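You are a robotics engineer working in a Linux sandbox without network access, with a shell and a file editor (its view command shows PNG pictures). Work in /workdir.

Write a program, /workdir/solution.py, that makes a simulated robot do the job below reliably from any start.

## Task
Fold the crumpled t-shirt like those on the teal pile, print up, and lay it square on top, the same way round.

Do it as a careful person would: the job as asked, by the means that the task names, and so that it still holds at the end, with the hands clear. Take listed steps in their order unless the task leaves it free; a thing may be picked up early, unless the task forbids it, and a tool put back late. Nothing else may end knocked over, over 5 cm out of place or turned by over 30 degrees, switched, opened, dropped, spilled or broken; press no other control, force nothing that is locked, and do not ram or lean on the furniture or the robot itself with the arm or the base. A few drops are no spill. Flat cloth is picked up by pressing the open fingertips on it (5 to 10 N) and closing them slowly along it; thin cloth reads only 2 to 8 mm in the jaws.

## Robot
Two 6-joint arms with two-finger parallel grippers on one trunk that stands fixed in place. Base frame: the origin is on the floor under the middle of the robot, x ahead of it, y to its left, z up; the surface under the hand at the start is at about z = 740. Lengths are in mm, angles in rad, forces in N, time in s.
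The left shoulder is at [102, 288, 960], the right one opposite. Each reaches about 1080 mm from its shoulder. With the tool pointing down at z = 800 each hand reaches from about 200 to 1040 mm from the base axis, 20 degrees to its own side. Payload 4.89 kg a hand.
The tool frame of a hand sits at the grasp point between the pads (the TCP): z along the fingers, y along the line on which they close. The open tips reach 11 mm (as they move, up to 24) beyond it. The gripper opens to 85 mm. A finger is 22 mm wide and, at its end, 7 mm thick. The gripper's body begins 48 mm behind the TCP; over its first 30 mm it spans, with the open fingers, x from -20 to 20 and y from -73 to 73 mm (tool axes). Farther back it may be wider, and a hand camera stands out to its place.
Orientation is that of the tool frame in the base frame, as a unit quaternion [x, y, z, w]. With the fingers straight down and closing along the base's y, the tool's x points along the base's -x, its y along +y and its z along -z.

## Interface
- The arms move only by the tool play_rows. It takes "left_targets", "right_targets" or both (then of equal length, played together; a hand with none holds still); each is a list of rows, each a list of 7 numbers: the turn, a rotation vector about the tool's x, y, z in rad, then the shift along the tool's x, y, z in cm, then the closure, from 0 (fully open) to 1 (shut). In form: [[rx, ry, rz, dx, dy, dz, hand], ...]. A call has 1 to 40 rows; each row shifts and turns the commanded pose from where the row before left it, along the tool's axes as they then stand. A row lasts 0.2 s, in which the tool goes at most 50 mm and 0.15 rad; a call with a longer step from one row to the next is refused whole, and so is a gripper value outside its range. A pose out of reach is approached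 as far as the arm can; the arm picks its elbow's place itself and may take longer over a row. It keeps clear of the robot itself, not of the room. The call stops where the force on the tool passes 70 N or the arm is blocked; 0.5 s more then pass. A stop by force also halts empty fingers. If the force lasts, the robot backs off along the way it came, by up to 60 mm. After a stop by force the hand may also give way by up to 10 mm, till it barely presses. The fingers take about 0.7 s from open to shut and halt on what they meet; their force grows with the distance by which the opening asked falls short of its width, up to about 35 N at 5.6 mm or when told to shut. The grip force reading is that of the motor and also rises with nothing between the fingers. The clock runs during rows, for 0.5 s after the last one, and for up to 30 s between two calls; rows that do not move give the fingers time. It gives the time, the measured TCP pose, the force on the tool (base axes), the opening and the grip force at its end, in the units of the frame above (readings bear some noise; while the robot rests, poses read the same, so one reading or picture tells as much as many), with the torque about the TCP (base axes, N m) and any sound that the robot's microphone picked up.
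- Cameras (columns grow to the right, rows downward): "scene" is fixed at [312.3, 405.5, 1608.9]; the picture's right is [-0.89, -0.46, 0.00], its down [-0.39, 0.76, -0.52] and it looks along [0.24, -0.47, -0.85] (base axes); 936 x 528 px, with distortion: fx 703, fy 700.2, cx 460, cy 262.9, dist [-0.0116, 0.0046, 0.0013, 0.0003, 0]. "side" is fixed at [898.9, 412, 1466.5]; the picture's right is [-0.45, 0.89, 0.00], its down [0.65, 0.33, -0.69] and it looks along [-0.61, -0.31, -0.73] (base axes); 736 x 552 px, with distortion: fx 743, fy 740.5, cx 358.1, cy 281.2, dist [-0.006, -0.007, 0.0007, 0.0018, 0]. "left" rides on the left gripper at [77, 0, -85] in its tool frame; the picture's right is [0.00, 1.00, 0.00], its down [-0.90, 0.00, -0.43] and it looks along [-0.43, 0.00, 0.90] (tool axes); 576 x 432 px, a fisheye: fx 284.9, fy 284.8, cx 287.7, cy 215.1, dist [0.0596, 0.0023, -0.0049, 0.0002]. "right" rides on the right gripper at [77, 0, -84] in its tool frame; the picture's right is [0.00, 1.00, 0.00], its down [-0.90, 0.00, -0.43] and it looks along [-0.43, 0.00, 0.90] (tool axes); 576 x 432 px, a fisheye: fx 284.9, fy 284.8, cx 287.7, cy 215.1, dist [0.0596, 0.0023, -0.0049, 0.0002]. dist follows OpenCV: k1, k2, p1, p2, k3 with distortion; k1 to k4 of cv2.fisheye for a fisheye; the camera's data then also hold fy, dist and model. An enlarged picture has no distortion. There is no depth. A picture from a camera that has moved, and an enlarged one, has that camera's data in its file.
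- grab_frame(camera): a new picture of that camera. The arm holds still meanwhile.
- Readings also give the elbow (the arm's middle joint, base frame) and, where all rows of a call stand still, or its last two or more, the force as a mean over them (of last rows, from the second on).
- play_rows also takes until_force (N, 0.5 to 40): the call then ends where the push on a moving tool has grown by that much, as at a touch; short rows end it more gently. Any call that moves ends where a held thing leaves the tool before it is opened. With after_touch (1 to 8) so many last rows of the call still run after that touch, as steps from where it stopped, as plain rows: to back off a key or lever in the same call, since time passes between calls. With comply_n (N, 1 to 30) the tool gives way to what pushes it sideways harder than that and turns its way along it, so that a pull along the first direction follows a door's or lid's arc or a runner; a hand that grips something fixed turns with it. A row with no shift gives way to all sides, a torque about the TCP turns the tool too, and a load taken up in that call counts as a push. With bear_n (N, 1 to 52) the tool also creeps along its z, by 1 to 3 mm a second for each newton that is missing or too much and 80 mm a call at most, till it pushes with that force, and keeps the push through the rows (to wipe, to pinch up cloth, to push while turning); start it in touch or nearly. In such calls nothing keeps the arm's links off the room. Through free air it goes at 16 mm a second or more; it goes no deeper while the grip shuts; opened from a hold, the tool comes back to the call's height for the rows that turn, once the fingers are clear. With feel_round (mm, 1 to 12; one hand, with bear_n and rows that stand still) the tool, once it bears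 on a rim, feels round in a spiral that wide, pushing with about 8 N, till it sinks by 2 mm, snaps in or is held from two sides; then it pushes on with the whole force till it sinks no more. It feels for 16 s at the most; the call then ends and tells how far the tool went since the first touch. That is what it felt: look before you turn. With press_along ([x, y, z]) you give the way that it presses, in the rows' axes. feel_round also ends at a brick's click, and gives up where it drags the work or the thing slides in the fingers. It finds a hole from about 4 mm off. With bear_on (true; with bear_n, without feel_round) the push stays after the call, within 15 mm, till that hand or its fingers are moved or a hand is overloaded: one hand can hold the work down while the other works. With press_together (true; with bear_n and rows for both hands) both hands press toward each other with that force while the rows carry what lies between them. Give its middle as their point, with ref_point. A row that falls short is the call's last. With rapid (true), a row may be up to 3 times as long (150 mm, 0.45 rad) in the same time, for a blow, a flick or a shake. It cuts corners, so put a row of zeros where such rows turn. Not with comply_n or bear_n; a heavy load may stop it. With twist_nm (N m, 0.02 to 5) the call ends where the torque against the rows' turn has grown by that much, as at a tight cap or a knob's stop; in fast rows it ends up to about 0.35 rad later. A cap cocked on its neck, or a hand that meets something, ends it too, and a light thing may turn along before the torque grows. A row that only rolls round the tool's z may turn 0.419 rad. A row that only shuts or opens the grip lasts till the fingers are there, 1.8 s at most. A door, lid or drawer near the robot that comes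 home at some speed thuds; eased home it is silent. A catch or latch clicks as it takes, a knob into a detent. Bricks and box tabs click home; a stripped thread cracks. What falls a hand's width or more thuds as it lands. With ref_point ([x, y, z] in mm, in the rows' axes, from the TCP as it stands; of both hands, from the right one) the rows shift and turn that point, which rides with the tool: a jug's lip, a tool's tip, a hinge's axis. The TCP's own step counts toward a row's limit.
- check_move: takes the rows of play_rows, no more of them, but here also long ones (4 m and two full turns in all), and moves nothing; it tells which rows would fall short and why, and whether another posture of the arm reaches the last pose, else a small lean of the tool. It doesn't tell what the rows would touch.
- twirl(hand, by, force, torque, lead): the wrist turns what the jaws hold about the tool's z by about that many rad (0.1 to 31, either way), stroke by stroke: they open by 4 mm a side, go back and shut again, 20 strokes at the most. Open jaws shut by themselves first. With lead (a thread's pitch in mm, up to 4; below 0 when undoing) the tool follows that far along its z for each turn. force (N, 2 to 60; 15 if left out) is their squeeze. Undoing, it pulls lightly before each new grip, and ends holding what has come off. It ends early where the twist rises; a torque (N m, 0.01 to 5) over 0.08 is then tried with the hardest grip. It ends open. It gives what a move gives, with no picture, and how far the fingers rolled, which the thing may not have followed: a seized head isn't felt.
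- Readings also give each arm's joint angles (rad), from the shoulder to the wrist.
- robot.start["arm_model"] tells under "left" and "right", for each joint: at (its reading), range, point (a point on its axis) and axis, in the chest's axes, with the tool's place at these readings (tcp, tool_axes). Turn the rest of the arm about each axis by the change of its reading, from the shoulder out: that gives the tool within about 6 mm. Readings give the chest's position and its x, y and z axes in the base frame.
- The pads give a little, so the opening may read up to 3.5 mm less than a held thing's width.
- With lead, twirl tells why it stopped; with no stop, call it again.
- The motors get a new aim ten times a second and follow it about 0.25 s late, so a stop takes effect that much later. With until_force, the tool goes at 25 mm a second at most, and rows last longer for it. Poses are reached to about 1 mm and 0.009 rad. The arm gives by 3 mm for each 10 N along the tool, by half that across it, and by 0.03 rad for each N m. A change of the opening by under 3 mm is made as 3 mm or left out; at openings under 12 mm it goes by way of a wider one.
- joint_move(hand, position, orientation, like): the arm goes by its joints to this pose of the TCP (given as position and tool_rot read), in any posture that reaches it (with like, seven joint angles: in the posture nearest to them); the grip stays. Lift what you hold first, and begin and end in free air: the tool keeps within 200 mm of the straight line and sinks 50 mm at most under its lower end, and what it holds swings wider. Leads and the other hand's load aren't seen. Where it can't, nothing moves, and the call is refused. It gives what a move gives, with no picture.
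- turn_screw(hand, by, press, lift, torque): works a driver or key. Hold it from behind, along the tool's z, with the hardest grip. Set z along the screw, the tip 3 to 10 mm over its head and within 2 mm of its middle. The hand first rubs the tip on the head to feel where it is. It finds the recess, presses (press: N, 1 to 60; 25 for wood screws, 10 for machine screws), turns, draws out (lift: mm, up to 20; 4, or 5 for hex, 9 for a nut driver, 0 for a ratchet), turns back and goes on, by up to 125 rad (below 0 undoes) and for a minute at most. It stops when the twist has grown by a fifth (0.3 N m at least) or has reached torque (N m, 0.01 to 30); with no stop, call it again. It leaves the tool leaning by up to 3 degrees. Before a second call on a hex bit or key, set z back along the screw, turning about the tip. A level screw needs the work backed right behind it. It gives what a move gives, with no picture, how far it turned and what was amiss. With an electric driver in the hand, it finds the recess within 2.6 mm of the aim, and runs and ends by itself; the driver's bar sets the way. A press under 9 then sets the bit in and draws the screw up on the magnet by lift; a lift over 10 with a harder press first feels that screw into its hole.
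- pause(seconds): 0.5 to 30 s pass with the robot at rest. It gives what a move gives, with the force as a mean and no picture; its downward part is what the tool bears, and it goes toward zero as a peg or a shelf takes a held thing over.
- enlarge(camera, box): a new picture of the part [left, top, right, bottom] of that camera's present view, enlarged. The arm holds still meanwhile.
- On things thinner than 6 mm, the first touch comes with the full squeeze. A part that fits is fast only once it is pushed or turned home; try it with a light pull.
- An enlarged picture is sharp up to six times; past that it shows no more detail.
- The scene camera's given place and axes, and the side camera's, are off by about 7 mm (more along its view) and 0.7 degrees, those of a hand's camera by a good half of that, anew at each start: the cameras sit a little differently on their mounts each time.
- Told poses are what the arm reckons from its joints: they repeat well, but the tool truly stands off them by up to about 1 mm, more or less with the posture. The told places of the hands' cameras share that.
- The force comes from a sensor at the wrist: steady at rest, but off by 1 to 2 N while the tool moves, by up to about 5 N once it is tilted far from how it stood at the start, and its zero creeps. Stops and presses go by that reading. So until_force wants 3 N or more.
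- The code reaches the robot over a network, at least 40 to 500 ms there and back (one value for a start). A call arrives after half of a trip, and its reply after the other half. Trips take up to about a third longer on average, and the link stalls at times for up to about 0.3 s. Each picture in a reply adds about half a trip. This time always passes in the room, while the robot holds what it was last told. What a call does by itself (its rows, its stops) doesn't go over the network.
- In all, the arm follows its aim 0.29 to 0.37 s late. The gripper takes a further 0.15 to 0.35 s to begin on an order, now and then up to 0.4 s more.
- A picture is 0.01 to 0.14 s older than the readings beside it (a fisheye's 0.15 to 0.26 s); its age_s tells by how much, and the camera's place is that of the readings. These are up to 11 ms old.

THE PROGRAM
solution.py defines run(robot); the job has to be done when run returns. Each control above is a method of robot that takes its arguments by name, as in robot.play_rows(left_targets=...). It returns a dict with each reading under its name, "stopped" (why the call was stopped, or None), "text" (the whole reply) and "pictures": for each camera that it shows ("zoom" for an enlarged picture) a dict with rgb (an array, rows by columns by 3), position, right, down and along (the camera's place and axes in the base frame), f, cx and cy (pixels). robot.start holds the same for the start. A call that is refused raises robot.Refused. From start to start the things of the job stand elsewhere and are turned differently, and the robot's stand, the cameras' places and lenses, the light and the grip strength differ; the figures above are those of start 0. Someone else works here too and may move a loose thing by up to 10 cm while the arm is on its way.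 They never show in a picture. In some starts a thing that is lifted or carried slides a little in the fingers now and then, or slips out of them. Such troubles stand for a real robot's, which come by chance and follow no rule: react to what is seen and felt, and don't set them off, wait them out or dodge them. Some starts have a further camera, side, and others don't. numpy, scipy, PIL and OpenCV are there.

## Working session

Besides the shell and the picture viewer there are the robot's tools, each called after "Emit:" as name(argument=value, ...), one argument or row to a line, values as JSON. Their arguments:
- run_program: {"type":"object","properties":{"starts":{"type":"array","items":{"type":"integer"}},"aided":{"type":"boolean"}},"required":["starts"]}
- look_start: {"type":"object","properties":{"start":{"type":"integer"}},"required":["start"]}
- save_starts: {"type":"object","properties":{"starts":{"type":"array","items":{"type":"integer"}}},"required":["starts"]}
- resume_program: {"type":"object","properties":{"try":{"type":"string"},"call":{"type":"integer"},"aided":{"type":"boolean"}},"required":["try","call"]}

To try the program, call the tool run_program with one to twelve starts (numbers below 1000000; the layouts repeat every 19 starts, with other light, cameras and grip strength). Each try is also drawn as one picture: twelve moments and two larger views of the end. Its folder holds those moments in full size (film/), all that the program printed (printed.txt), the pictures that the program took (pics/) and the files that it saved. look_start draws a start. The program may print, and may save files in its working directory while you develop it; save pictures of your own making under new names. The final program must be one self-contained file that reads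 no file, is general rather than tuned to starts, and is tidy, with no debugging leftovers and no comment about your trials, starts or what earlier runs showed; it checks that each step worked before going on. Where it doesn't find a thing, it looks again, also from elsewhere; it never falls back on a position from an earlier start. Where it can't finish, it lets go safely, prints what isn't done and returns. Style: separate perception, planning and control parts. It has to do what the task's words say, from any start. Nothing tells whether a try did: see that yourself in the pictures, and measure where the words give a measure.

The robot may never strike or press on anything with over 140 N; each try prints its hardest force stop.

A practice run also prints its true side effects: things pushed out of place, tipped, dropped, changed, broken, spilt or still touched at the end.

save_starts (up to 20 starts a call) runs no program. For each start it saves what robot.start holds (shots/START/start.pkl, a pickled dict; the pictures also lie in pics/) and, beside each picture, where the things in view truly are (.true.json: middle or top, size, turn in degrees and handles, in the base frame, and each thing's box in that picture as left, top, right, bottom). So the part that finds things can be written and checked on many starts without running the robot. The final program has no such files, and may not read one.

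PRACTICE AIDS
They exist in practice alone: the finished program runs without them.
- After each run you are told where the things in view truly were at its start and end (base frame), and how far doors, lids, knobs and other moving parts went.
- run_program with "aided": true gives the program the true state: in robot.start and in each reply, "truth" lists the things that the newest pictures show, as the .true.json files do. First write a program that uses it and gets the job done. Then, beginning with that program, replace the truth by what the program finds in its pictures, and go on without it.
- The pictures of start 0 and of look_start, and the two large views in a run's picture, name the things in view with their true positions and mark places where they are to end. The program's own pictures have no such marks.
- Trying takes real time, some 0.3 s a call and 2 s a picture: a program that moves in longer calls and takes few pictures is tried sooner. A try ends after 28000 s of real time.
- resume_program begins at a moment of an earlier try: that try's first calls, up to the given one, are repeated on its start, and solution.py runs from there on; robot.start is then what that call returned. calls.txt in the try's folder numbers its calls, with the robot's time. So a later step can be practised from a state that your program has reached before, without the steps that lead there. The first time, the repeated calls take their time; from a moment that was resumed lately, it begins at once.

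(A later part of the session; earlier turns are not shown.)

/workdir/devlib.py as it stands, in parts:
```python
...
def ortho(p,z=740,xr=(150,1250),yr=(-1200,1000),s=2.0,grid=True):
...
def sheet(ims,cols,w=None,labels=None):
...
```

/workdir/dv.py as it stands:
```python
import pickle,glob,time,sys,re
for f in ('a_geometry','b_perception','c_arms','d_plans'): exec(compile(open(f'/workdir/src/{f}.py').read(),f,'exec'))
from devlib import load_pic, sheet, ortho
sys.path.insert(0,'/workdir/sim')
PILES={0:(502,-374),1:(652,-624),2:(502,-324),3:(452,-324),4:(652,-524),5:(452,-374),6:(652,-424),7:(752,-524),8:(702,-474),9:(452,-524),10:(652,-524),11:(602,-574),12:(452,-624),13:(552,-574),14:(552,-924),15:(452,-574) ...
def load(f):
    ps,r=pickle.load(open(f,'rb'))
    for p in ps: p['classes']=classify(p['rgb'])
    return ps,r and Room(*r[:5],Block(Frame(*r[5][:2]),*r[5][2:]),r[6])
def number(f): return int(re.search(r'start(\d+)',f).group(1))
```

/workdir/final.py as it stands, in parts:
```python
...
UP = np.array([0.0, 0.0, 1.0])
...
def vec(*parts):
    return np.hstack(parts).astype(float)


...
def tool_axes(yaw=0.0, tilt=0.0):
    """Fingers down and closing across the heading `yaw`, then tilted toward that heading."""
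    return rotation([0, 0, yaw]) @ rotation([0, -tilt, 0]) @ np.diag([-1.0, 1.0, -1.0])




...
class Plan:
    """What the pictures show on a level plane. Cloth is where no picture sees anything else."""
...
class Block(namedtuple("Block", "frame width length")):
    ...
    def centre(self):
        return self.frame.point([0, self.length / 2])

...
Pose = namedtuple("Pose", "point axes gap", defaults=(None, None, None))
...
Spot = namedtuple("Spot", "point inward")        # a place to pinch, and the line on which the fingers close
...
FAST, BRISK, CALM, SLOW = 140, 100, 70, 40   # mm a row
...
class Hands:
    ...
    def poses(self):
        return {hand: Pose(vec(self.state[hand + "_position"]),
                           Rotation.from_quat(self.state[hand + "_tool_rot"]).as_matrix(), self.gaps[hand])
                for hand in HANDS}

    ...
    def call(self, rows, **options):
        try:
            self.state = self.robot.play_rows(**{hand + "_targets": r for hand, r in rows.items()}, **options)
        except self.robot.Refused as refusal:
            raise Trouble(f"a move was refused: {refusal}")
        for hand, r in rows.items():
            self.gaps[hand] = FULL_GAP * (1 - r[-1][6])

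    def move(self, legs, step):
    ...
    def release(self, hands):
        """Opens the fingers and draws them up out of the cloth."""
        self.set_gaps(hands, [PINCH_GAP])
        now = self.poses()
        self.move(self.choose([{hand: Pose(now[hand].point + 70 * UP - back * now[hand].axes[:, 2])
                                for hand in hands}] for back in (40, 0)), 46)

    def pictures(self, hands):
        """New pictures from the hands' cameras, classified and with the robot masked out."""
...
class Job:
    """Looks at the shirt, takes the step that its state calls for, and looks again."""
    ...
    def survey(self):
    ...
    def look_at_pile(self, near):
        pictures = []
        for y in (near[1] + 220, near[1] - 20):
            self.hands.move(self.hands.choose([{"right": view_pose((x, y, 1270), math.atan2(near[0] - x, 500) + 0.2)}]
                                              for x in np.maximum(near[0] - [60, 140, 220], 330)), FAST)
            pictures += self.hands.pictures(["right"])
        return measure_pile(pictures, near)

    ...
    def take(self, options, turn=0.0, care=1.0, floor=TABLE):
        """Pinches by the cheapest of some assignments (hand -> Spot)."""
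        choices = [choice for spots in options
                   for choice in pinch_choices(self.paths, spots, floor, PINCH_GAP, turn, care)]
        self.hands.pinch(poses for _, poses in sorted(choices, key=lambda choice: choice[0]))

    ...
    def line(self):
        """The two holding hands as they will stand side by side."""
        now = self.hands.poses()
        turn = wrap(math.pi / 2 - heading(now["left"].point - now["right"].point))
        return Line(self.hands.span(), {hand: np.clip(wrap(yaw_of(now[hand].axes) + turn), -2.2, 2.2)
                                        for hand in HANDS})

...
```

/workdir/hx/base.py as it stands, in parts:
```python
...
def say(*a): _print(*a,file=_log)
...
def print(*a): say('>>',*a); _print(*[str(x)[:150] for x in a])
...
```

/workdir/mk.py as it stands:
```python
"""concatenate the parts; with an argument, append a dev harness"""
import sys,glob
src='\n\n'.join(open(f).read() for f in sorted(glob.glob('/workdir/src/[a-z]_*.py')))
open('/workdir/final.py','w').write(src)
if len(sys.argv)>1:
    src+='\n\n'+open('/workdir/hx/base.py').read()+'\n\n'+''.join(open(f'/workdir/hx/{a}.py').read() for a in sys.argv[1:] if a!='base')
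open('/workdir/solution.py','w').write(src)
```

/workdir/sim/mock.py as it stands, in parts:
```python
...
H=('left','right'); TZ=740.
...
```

View /workdir/v/a.png

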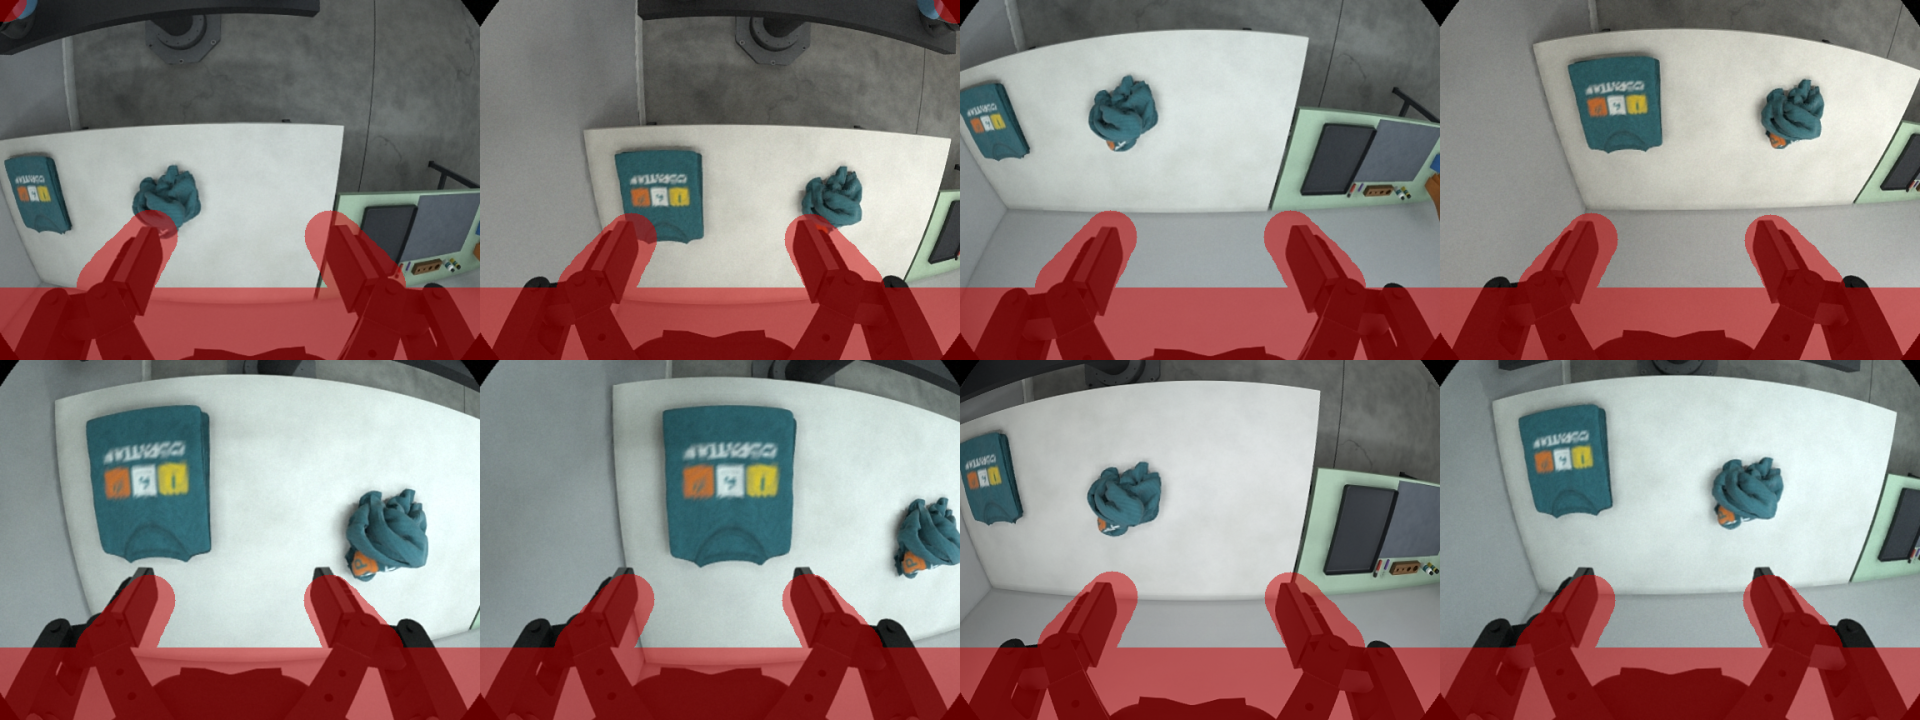

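```bash
cd /workdir; export OMP_NUM_THREADS=1; python3 - <<'E'
from dv import *
import json
for n in (1,7): print([t for t in json.load(open(f'shots/{n}/pics/000_scene.true.json'))['things'] if 'folded' in t['name']])
ims=[]
for n in (1,11,14,16):
    px,py=PILES[n]
    for k in (8,10):
        p=load(f'runs/006_start{n}/p{k:03d}.pkl')[0][0]
        im=np.ascontiguousarray(ortho(p,779,(px-230,px+230),(py-200,py+200),1,False)); cv2.rectangle(im,(200-143,230-186),(200+143,230+186),(0,0,255),1); ims.append(im)
cv2.imwrite('v/a.png',sheet(ims,4))
E
```

```text
[{'name': 'folded teal t-shirt', 'centre': [652.0, -624.0, 769.0], 'size': [286.0, 372.0, 20.0], 'yaw': -89.0, 'tilt': 0, 'foot_top_z': [760.0, 779.0]}, {'name': 'folded teal t-shirt', 'centre': [669.0, -619.0, 749.0], 'size': [286.0, 372.0, 20.0], 'yaw': -91.0, 'tilt': 0, 'foot_top_z': [736.0, 762.0]}]
[{'name': 'folded teal t-shirt', 'centre': [752.0, -524.0, 769.0], 'size': [286.0, 372.0, 20.0], 'yaw': -89.0, 'tilt': 0, 'foot_top_z': [760.0, 779.0], 'box': [332, -6, 578, 103]}, {'name': 'folded teal t-shirt', 'centre': [769.0, -519.0, 749.0], 'size': [286.0, 372.0, 20.0], 'yaw': -91.0, 'tilt': 0, 'foot_top_z': [736.0, 762.0], 'box': [329, -6, 558, 116]}]
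```

View /workdir/v/a.png

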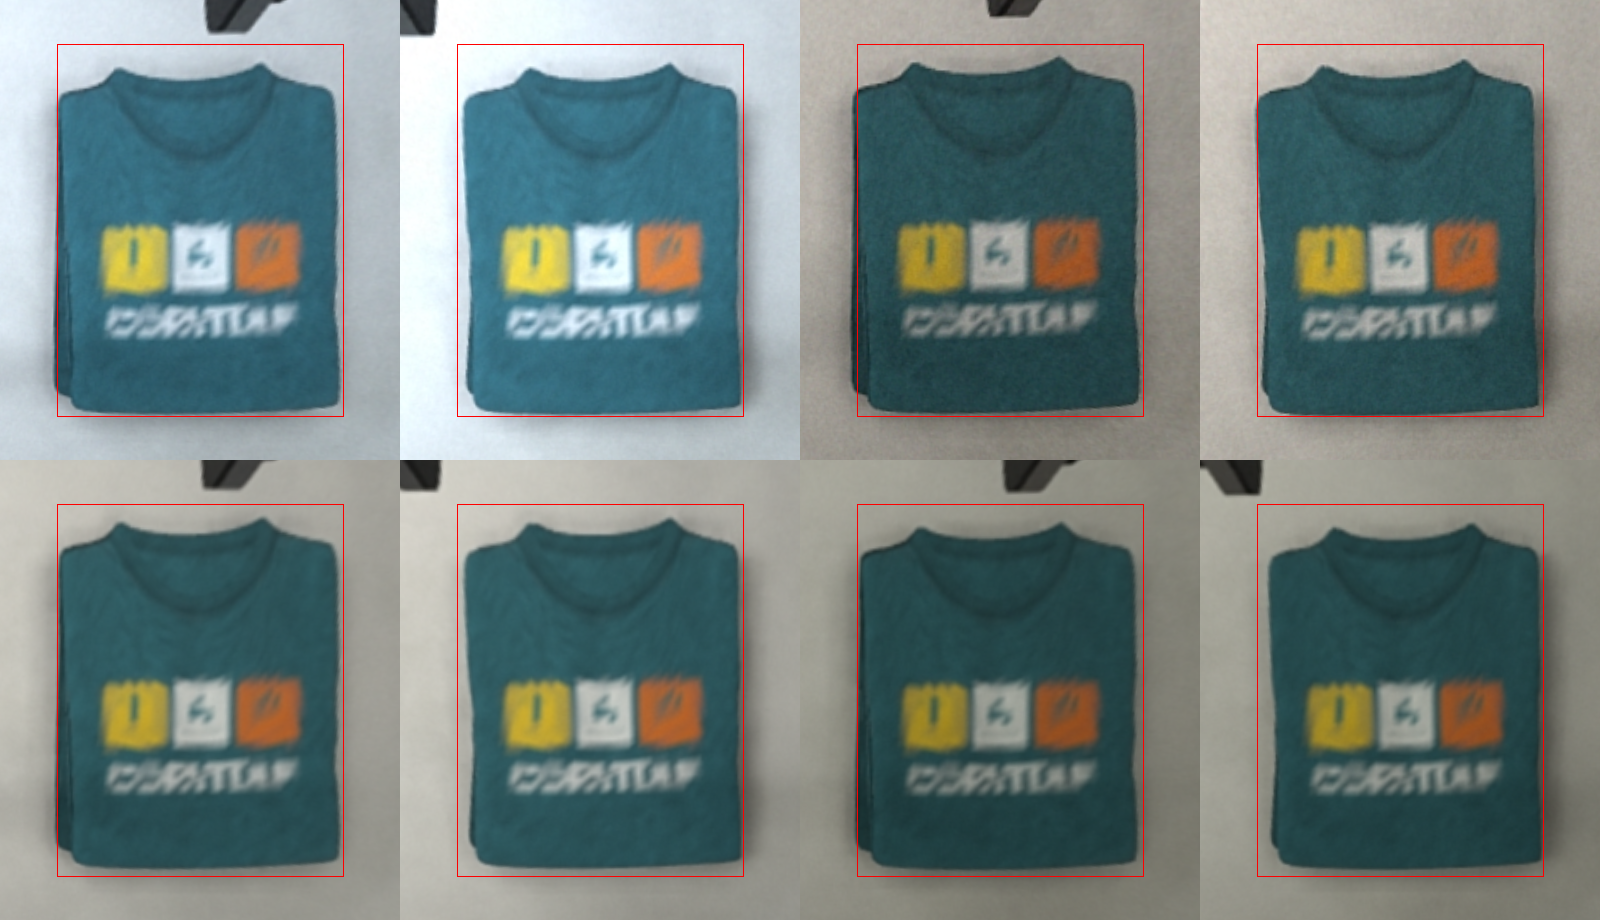

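```bash
cd /workdir; export OMP_NUM_THREADS=1
sed -i 's/13:(552,-574)/13:(502,-574)/; s/15:(452,-574)/15:(452,-524)/; s/18:(502,-574)/18:(452,-524)/' dv.py sim/mock.py
python3 - <<'E' 2>&1 | grep -v Warn | tail -3
from dv import *
im=np.full((900,1600,3),255,'u1')
for i,d in enumerate(sorted(glob.glob('runs/006_*'),key=number)):
    px,py=PILES[number(d)]; ps=load(d+'/p003.pkl')[0]+load(d+'/p006.pkl')[0]; pl=Plan(ps,(100,-1400),(1500,1400),740)
    col=[int(c) for c in np.random.default_rng(i).integers(0,220,3)]
    for j,(axis,sign,band,true) in enumerate(((0,-1,(py-150,py+900),px-255),(0,1,(py-150,py+900),px+545),(1,-1,(px-235,px+480),py-268),(1,1,(px-235,px+480),py+1188))):
        grid=np.moveaxis(pl.grid,axis,0)[::sign]; along,other=grid[:,0,axis],grid[0,:,1-axis]
        bare=np.where(ndi.binary_dilation(pl.cloth,iterations=8),np.nan,pl.brightness); bare=np.moveaxis(bare,axis+1,0)[::sign,:,(other>band[0])&(other<band[1])]
        t=(along-true)*sign; m=abs(t)<100; k=np.nonzero(m)[0]
        st=np.nan_to_num(np.nanmedian((bare[k+1]-bare[k]).reshape(len(k),-1),axis=1)); pr=np.cumsum(st)
        cv2.polylines(im,[np.c_[(j%2)*800+400+t[m]*3.8,(j//2)*450+50-pr*500].astype('i4')],False,col,1)
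        cv2.line(im,((j%2)*800+400,0),((j%2)*800+400,900),(0,0,255))
cv2.imwrite('v/a.png',im)
E
cat > hx/pile.py <<'E'
def run(robot):
    j=Job(robot); j.survey(); H=j.hands; c=j.room.pile.centre()
    for dx,dy in ((186,0),(-186,0),(0,143),(0,-143)):
        for yaw in (1.57,-1.57):
            R=tool_axes(yaw,-.3)
            try: H.move([{'right':Pose(vec(c+[dx,dy],1080)-R@[77,0,-85],R,85.)}],FAST); H.pictures(['right'])
            except Trouble as t: say(t)
    H.move([{'right':Pose(vec(c,900),tool_axes(),0.)}],FAST)
    for dx,dy in ((0,0),(0,120),(-150,0),(130,0),(-150,120),(-100,220)):
        H.move([{'right':Pose(vec(c+[dx,dy],830))},{'right':Pose(vec(c+[dx,dy],815 if dy<200 else 778))}],FAST)
        H.call({'right':[[0,0,0,0,0,.3,1.]]*14},until_force=4)
        H.move([{'right':Pose(H.poses()['right'].point+30*UP)}],46)
    H.move([{'right':Pose(vec(c+[0,190],830))},{'right':Pose(vec(c+[0,190],785))}],46)
    H.call({'right':[[0,0,0,0,-.5,0,1.]]*14},until_force=12)
    H.move([{'right':Pose(H.poses()['right'].point+[0,20,60])}],46)
    try: j.take([{'right':Spot(c+[-80,0],vec(0,1))}],floor=772); H.move([{'right':Pose(H.poses()['right'].point+25*UP)}],46)
    except Trouble as t: say(t)
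    H.release(['right']); say(j.look_at_pile(c))
E
python3 mk.py pile
```

```text
Traceback (most recent call last):
  File "<stdin>", line 10, in <module>
IndexError: index 467 is out of bounds for axis 0 with size 467
```

View /workdir/v/a.png

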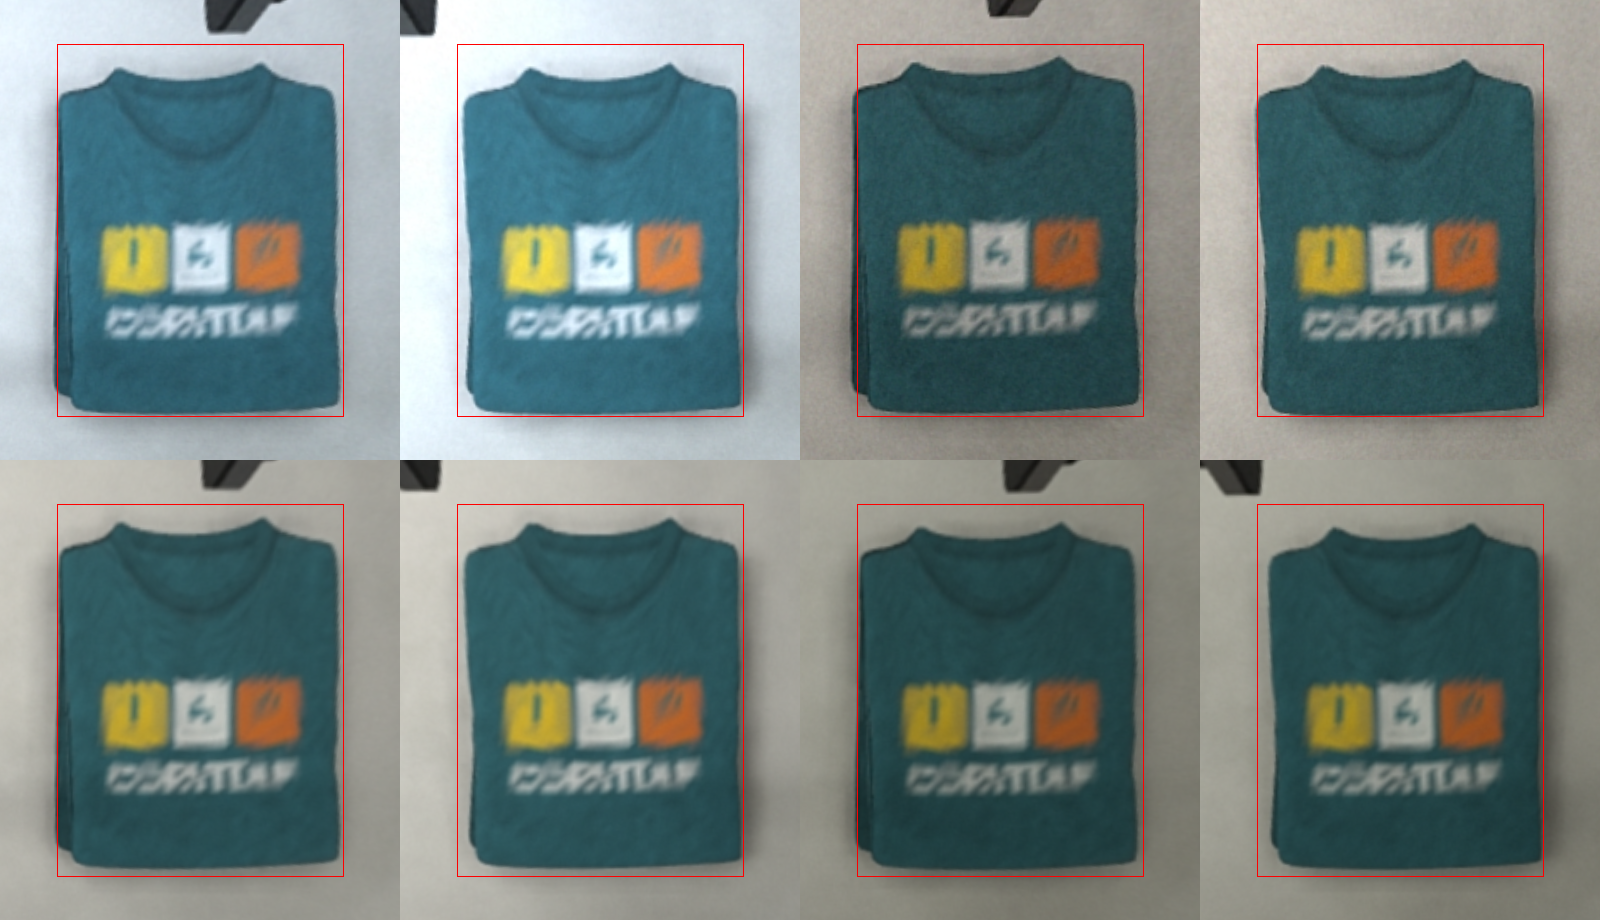

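Emit:
run_program(
  starts=[1],
  aided=true,
)

```text
start 1: the program ran to its end; ended at 91 s after 53 calls; force stops 0; side effects: none; picture: runs/007_start1/film.png
truly, at the start (base frame, mm): teal t-shirt middle [724.0, 5.0, 781.0], its own corners (two of the hem, then the upper outer ends) [[583.0, 25.0, 742.0], [721.0, 23.0, 741.0], [652.0, -85.0, 743.0], [643.0, 71.0, 741.0]], the middle of its top edge [864.0, 18.0, 749.0], 13% lying open; folded teal t-shirt middle [652.0, -624.0, 769.0], turned -89.0 degrees; folded teal t-shirt middle [669.0, -619.0, 749.0], turned -91.0 degrees
truly, at the end (base frame, mm): teal t-shirt middle [724.0, 5.0, 781.0], its own corners (two of the hem, then the upper outer ends) [[583.0, 25.0, 742.0], [721.0, 23.0, 741.0], [652.0, -85.0, 743.0], [643.0, 71.0, 741.0]], the middle of its top edge [864.0, 18.0, 749.0], 13% lying open; folded teal t-shirt middle [652.0, -659.0, 769.0], turned -89.0 degrees; folded teal t-shirt middle [670.0, -635.0, 749.0], turned -91.0 degrees
```

```bash
cd /workdir; export OMP_NUM_THREADS=1; grep -v pictures runs/007_start1/log.txt | grep -v "^     \[" | cut -c1-60,100-230 | sed -n 13,42p;  python3 - <<'E' 2>&1 | grep -v Warn | tail -3
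from dv import *
ims=[]; px,py=PILES[1]
for f in sorted(glob.glob('runs/007_start1/p*.pkl'))[4:12]:
    p=load(f)[0][0]
    im=np.ascontiguousarray(ortho(p,769,(px-230,px+230),(py-200,py+200),1,False)); cv2.rectangle(im,(200-143,230-186),(200+143,230+186),(0,0,255),1); ims.append(im)
cv2.imwrite('v/a.png',sheet(ims,4))
im=np.full((600,1600,3),255,'u1')
for i,d in enumerate(sorted(glob.glob('runs/006_*'),key=number)):
    px,py=PILES[number(d)]; ps=load(d+'/p003.pkl')[0]+load(d+'/p006.pkl')[0]; pl=Plan(ps,(50,-1400),(1500,1400),740)
    col=[int(c) for c in np.random.default_rng(i).integers(0,220,3)]
    for j,(axis,sign,band,true) in enumerate(((0,-1,(py-150,py+900),px-255),(0,1,(py-150,py+900),px+545),(1,-1,(px-235,px+480),py-268),(1,1,(px-235,px+480),py+1188))):
        grid=np.moveaxis(pl.grid,axis,0)[::sign]; along,other=grid[:,0,axis],grid[0,:,1-axis]
        bare=np.where(ndi.binary_dilation(pl.cloth,iterations=8),np.nan,pl.brightness); bare=np.moveaxis(bare,axis+1,0)[::sign,:,(other>band[0])&(other<band[1])]
        t=(along-true)*sign; m=abs(t)<100; k=np.nonzero(m)[0]
        st=np.nan_to_num(np.nanmedian((bare[k+1]-bare[k]).reshape(len(k),-1),axis=1)); pr=np.cumsum(st)
        cv2.polylines(im,[np.c_[(j%2)*800+400+t[m]*3.8,(j//2)*300+20-pr*400].astype('i4')],False,col,1)
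        cv2.line(im,((j%2)*800+400,0),((j%2)*800+400,900),(0,0,255))
cv2.imwrite('v/a.png',np.vstack([cv2.imread('v/a.png'),im]))
E
```

```text
the right arm would touch the room
#23  n4 real 41 clk 34.5  r[642, -626, 900] F[0.1, -0.1, 0.4
#24  n1 real 42 clk 35.7  r[643, -626, 815] F[0.0, 0.0, 0.2]
#25  n14 real 45 clk 37.9 stopped in row 6 (right hand): the643, -627, 802] F[-0.3, 0.3, 0.9] gap 0.0 gf 26.5
#26  n1 real 47 clk 39.2  r[643, -627, 832] F[0.1, -0.3, -0.
#27  n1 real 49 clk 41.3  r[643, -508, 815] F[-0.2, -0.2, 0.
#28  n14 real 53 clk 43.5 stopped in row 6 (right hand): the643, -508, 802] F[0.0, 0.2, 0.6] gap 0.0 gf 27.7
#29  n1 real 57 clk 45.7  r[643, -507, 833] F[0.2, -0.2, -0.
#30  n2 real 58 clk 47.3  r[492, -626, 815] F[0.1, 0.1, 0.2]
#31  n14 real 61 clk 49.5 stopped in row 7 (right hand): the492, -626, 802] F[-0.1, 0.2, 1.4] gap 0.0 gf 26.8
#32  n1 real 64 clk 50.8  r[492, -626, 832] F[0.2, -0.2, 0.1
#33  n3 real 65 clk 52.6  r[774, -627, 814] F[0.2, -0.1, 0.3
#34  n14 real 68 clk 54.8 stopped in row 6 (right hand): the774, -627, 802] F[-0.1, 0.0, 0.8] gap 0.0 gf 26.6
#35  n1 real 70 clk 56.1  r[773, -627, 833] F[0.0, -0.2, 0.2
#36  n3 real 72 clk 58.6  r[494, -506, 815] F[0.2, -0.1, 0.3
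#37  n14 real 74 clk 60.9 stopped in row 7 (right hand): the494, -506, 802] F[-0.3, 0.3, 1.4] gap 0.0 gf 26.9
#38  n1 real 76 clk 63.1  r[494, -507, 832] F[0.4, -0.1, 0.3
#39  n2 real 77 clk 64.5  r[543, -407, 779] F[0.2, -0.2, 0.7
#40  n14 real 79 clk 66.9 stopped in row 7 (right hand): the542, -406, 764] F[0.6, 0.0, 0.4] gap 0.0 gf 28.0
#41  n1 real 81 clk 68.2  r[542, -406, 794] F[0.2, -0.1, 0.3
#42  n4 real 82 clk 70.1  r[643, -437, 785] F[-0.6, -0.2, 0.
#43  n14 real 86 clk 73.9  r[643, -506, 786] F[0.2, 2.7, 2.8
#44  n2 real 89 clk 75.4  r[643, -487, 845] F[0.0, -0.4, -0.
#45 take/pinch n2 real 90 clk 77.8  r[564, -625, 824] F[0.4,
#46 take/pinch n2 real 91 clk 79.2  r[563, -627, 801] F[-1.2
#47 take/pinch n1 real 94 clk 81.0  r[563, -626, 801] F[-0.1
the right hand has no cloth
#48 release n1 real 96 clk 82.9  r[563, -626, 800] F[-0.8, 0
#49 release n3 real 99 clk 85.4  r[562, -627, 910] F[0.1, 0.
#50 look_at_pile n3 real 100 clk 87.7  r[648, -406, 1175] F[
```

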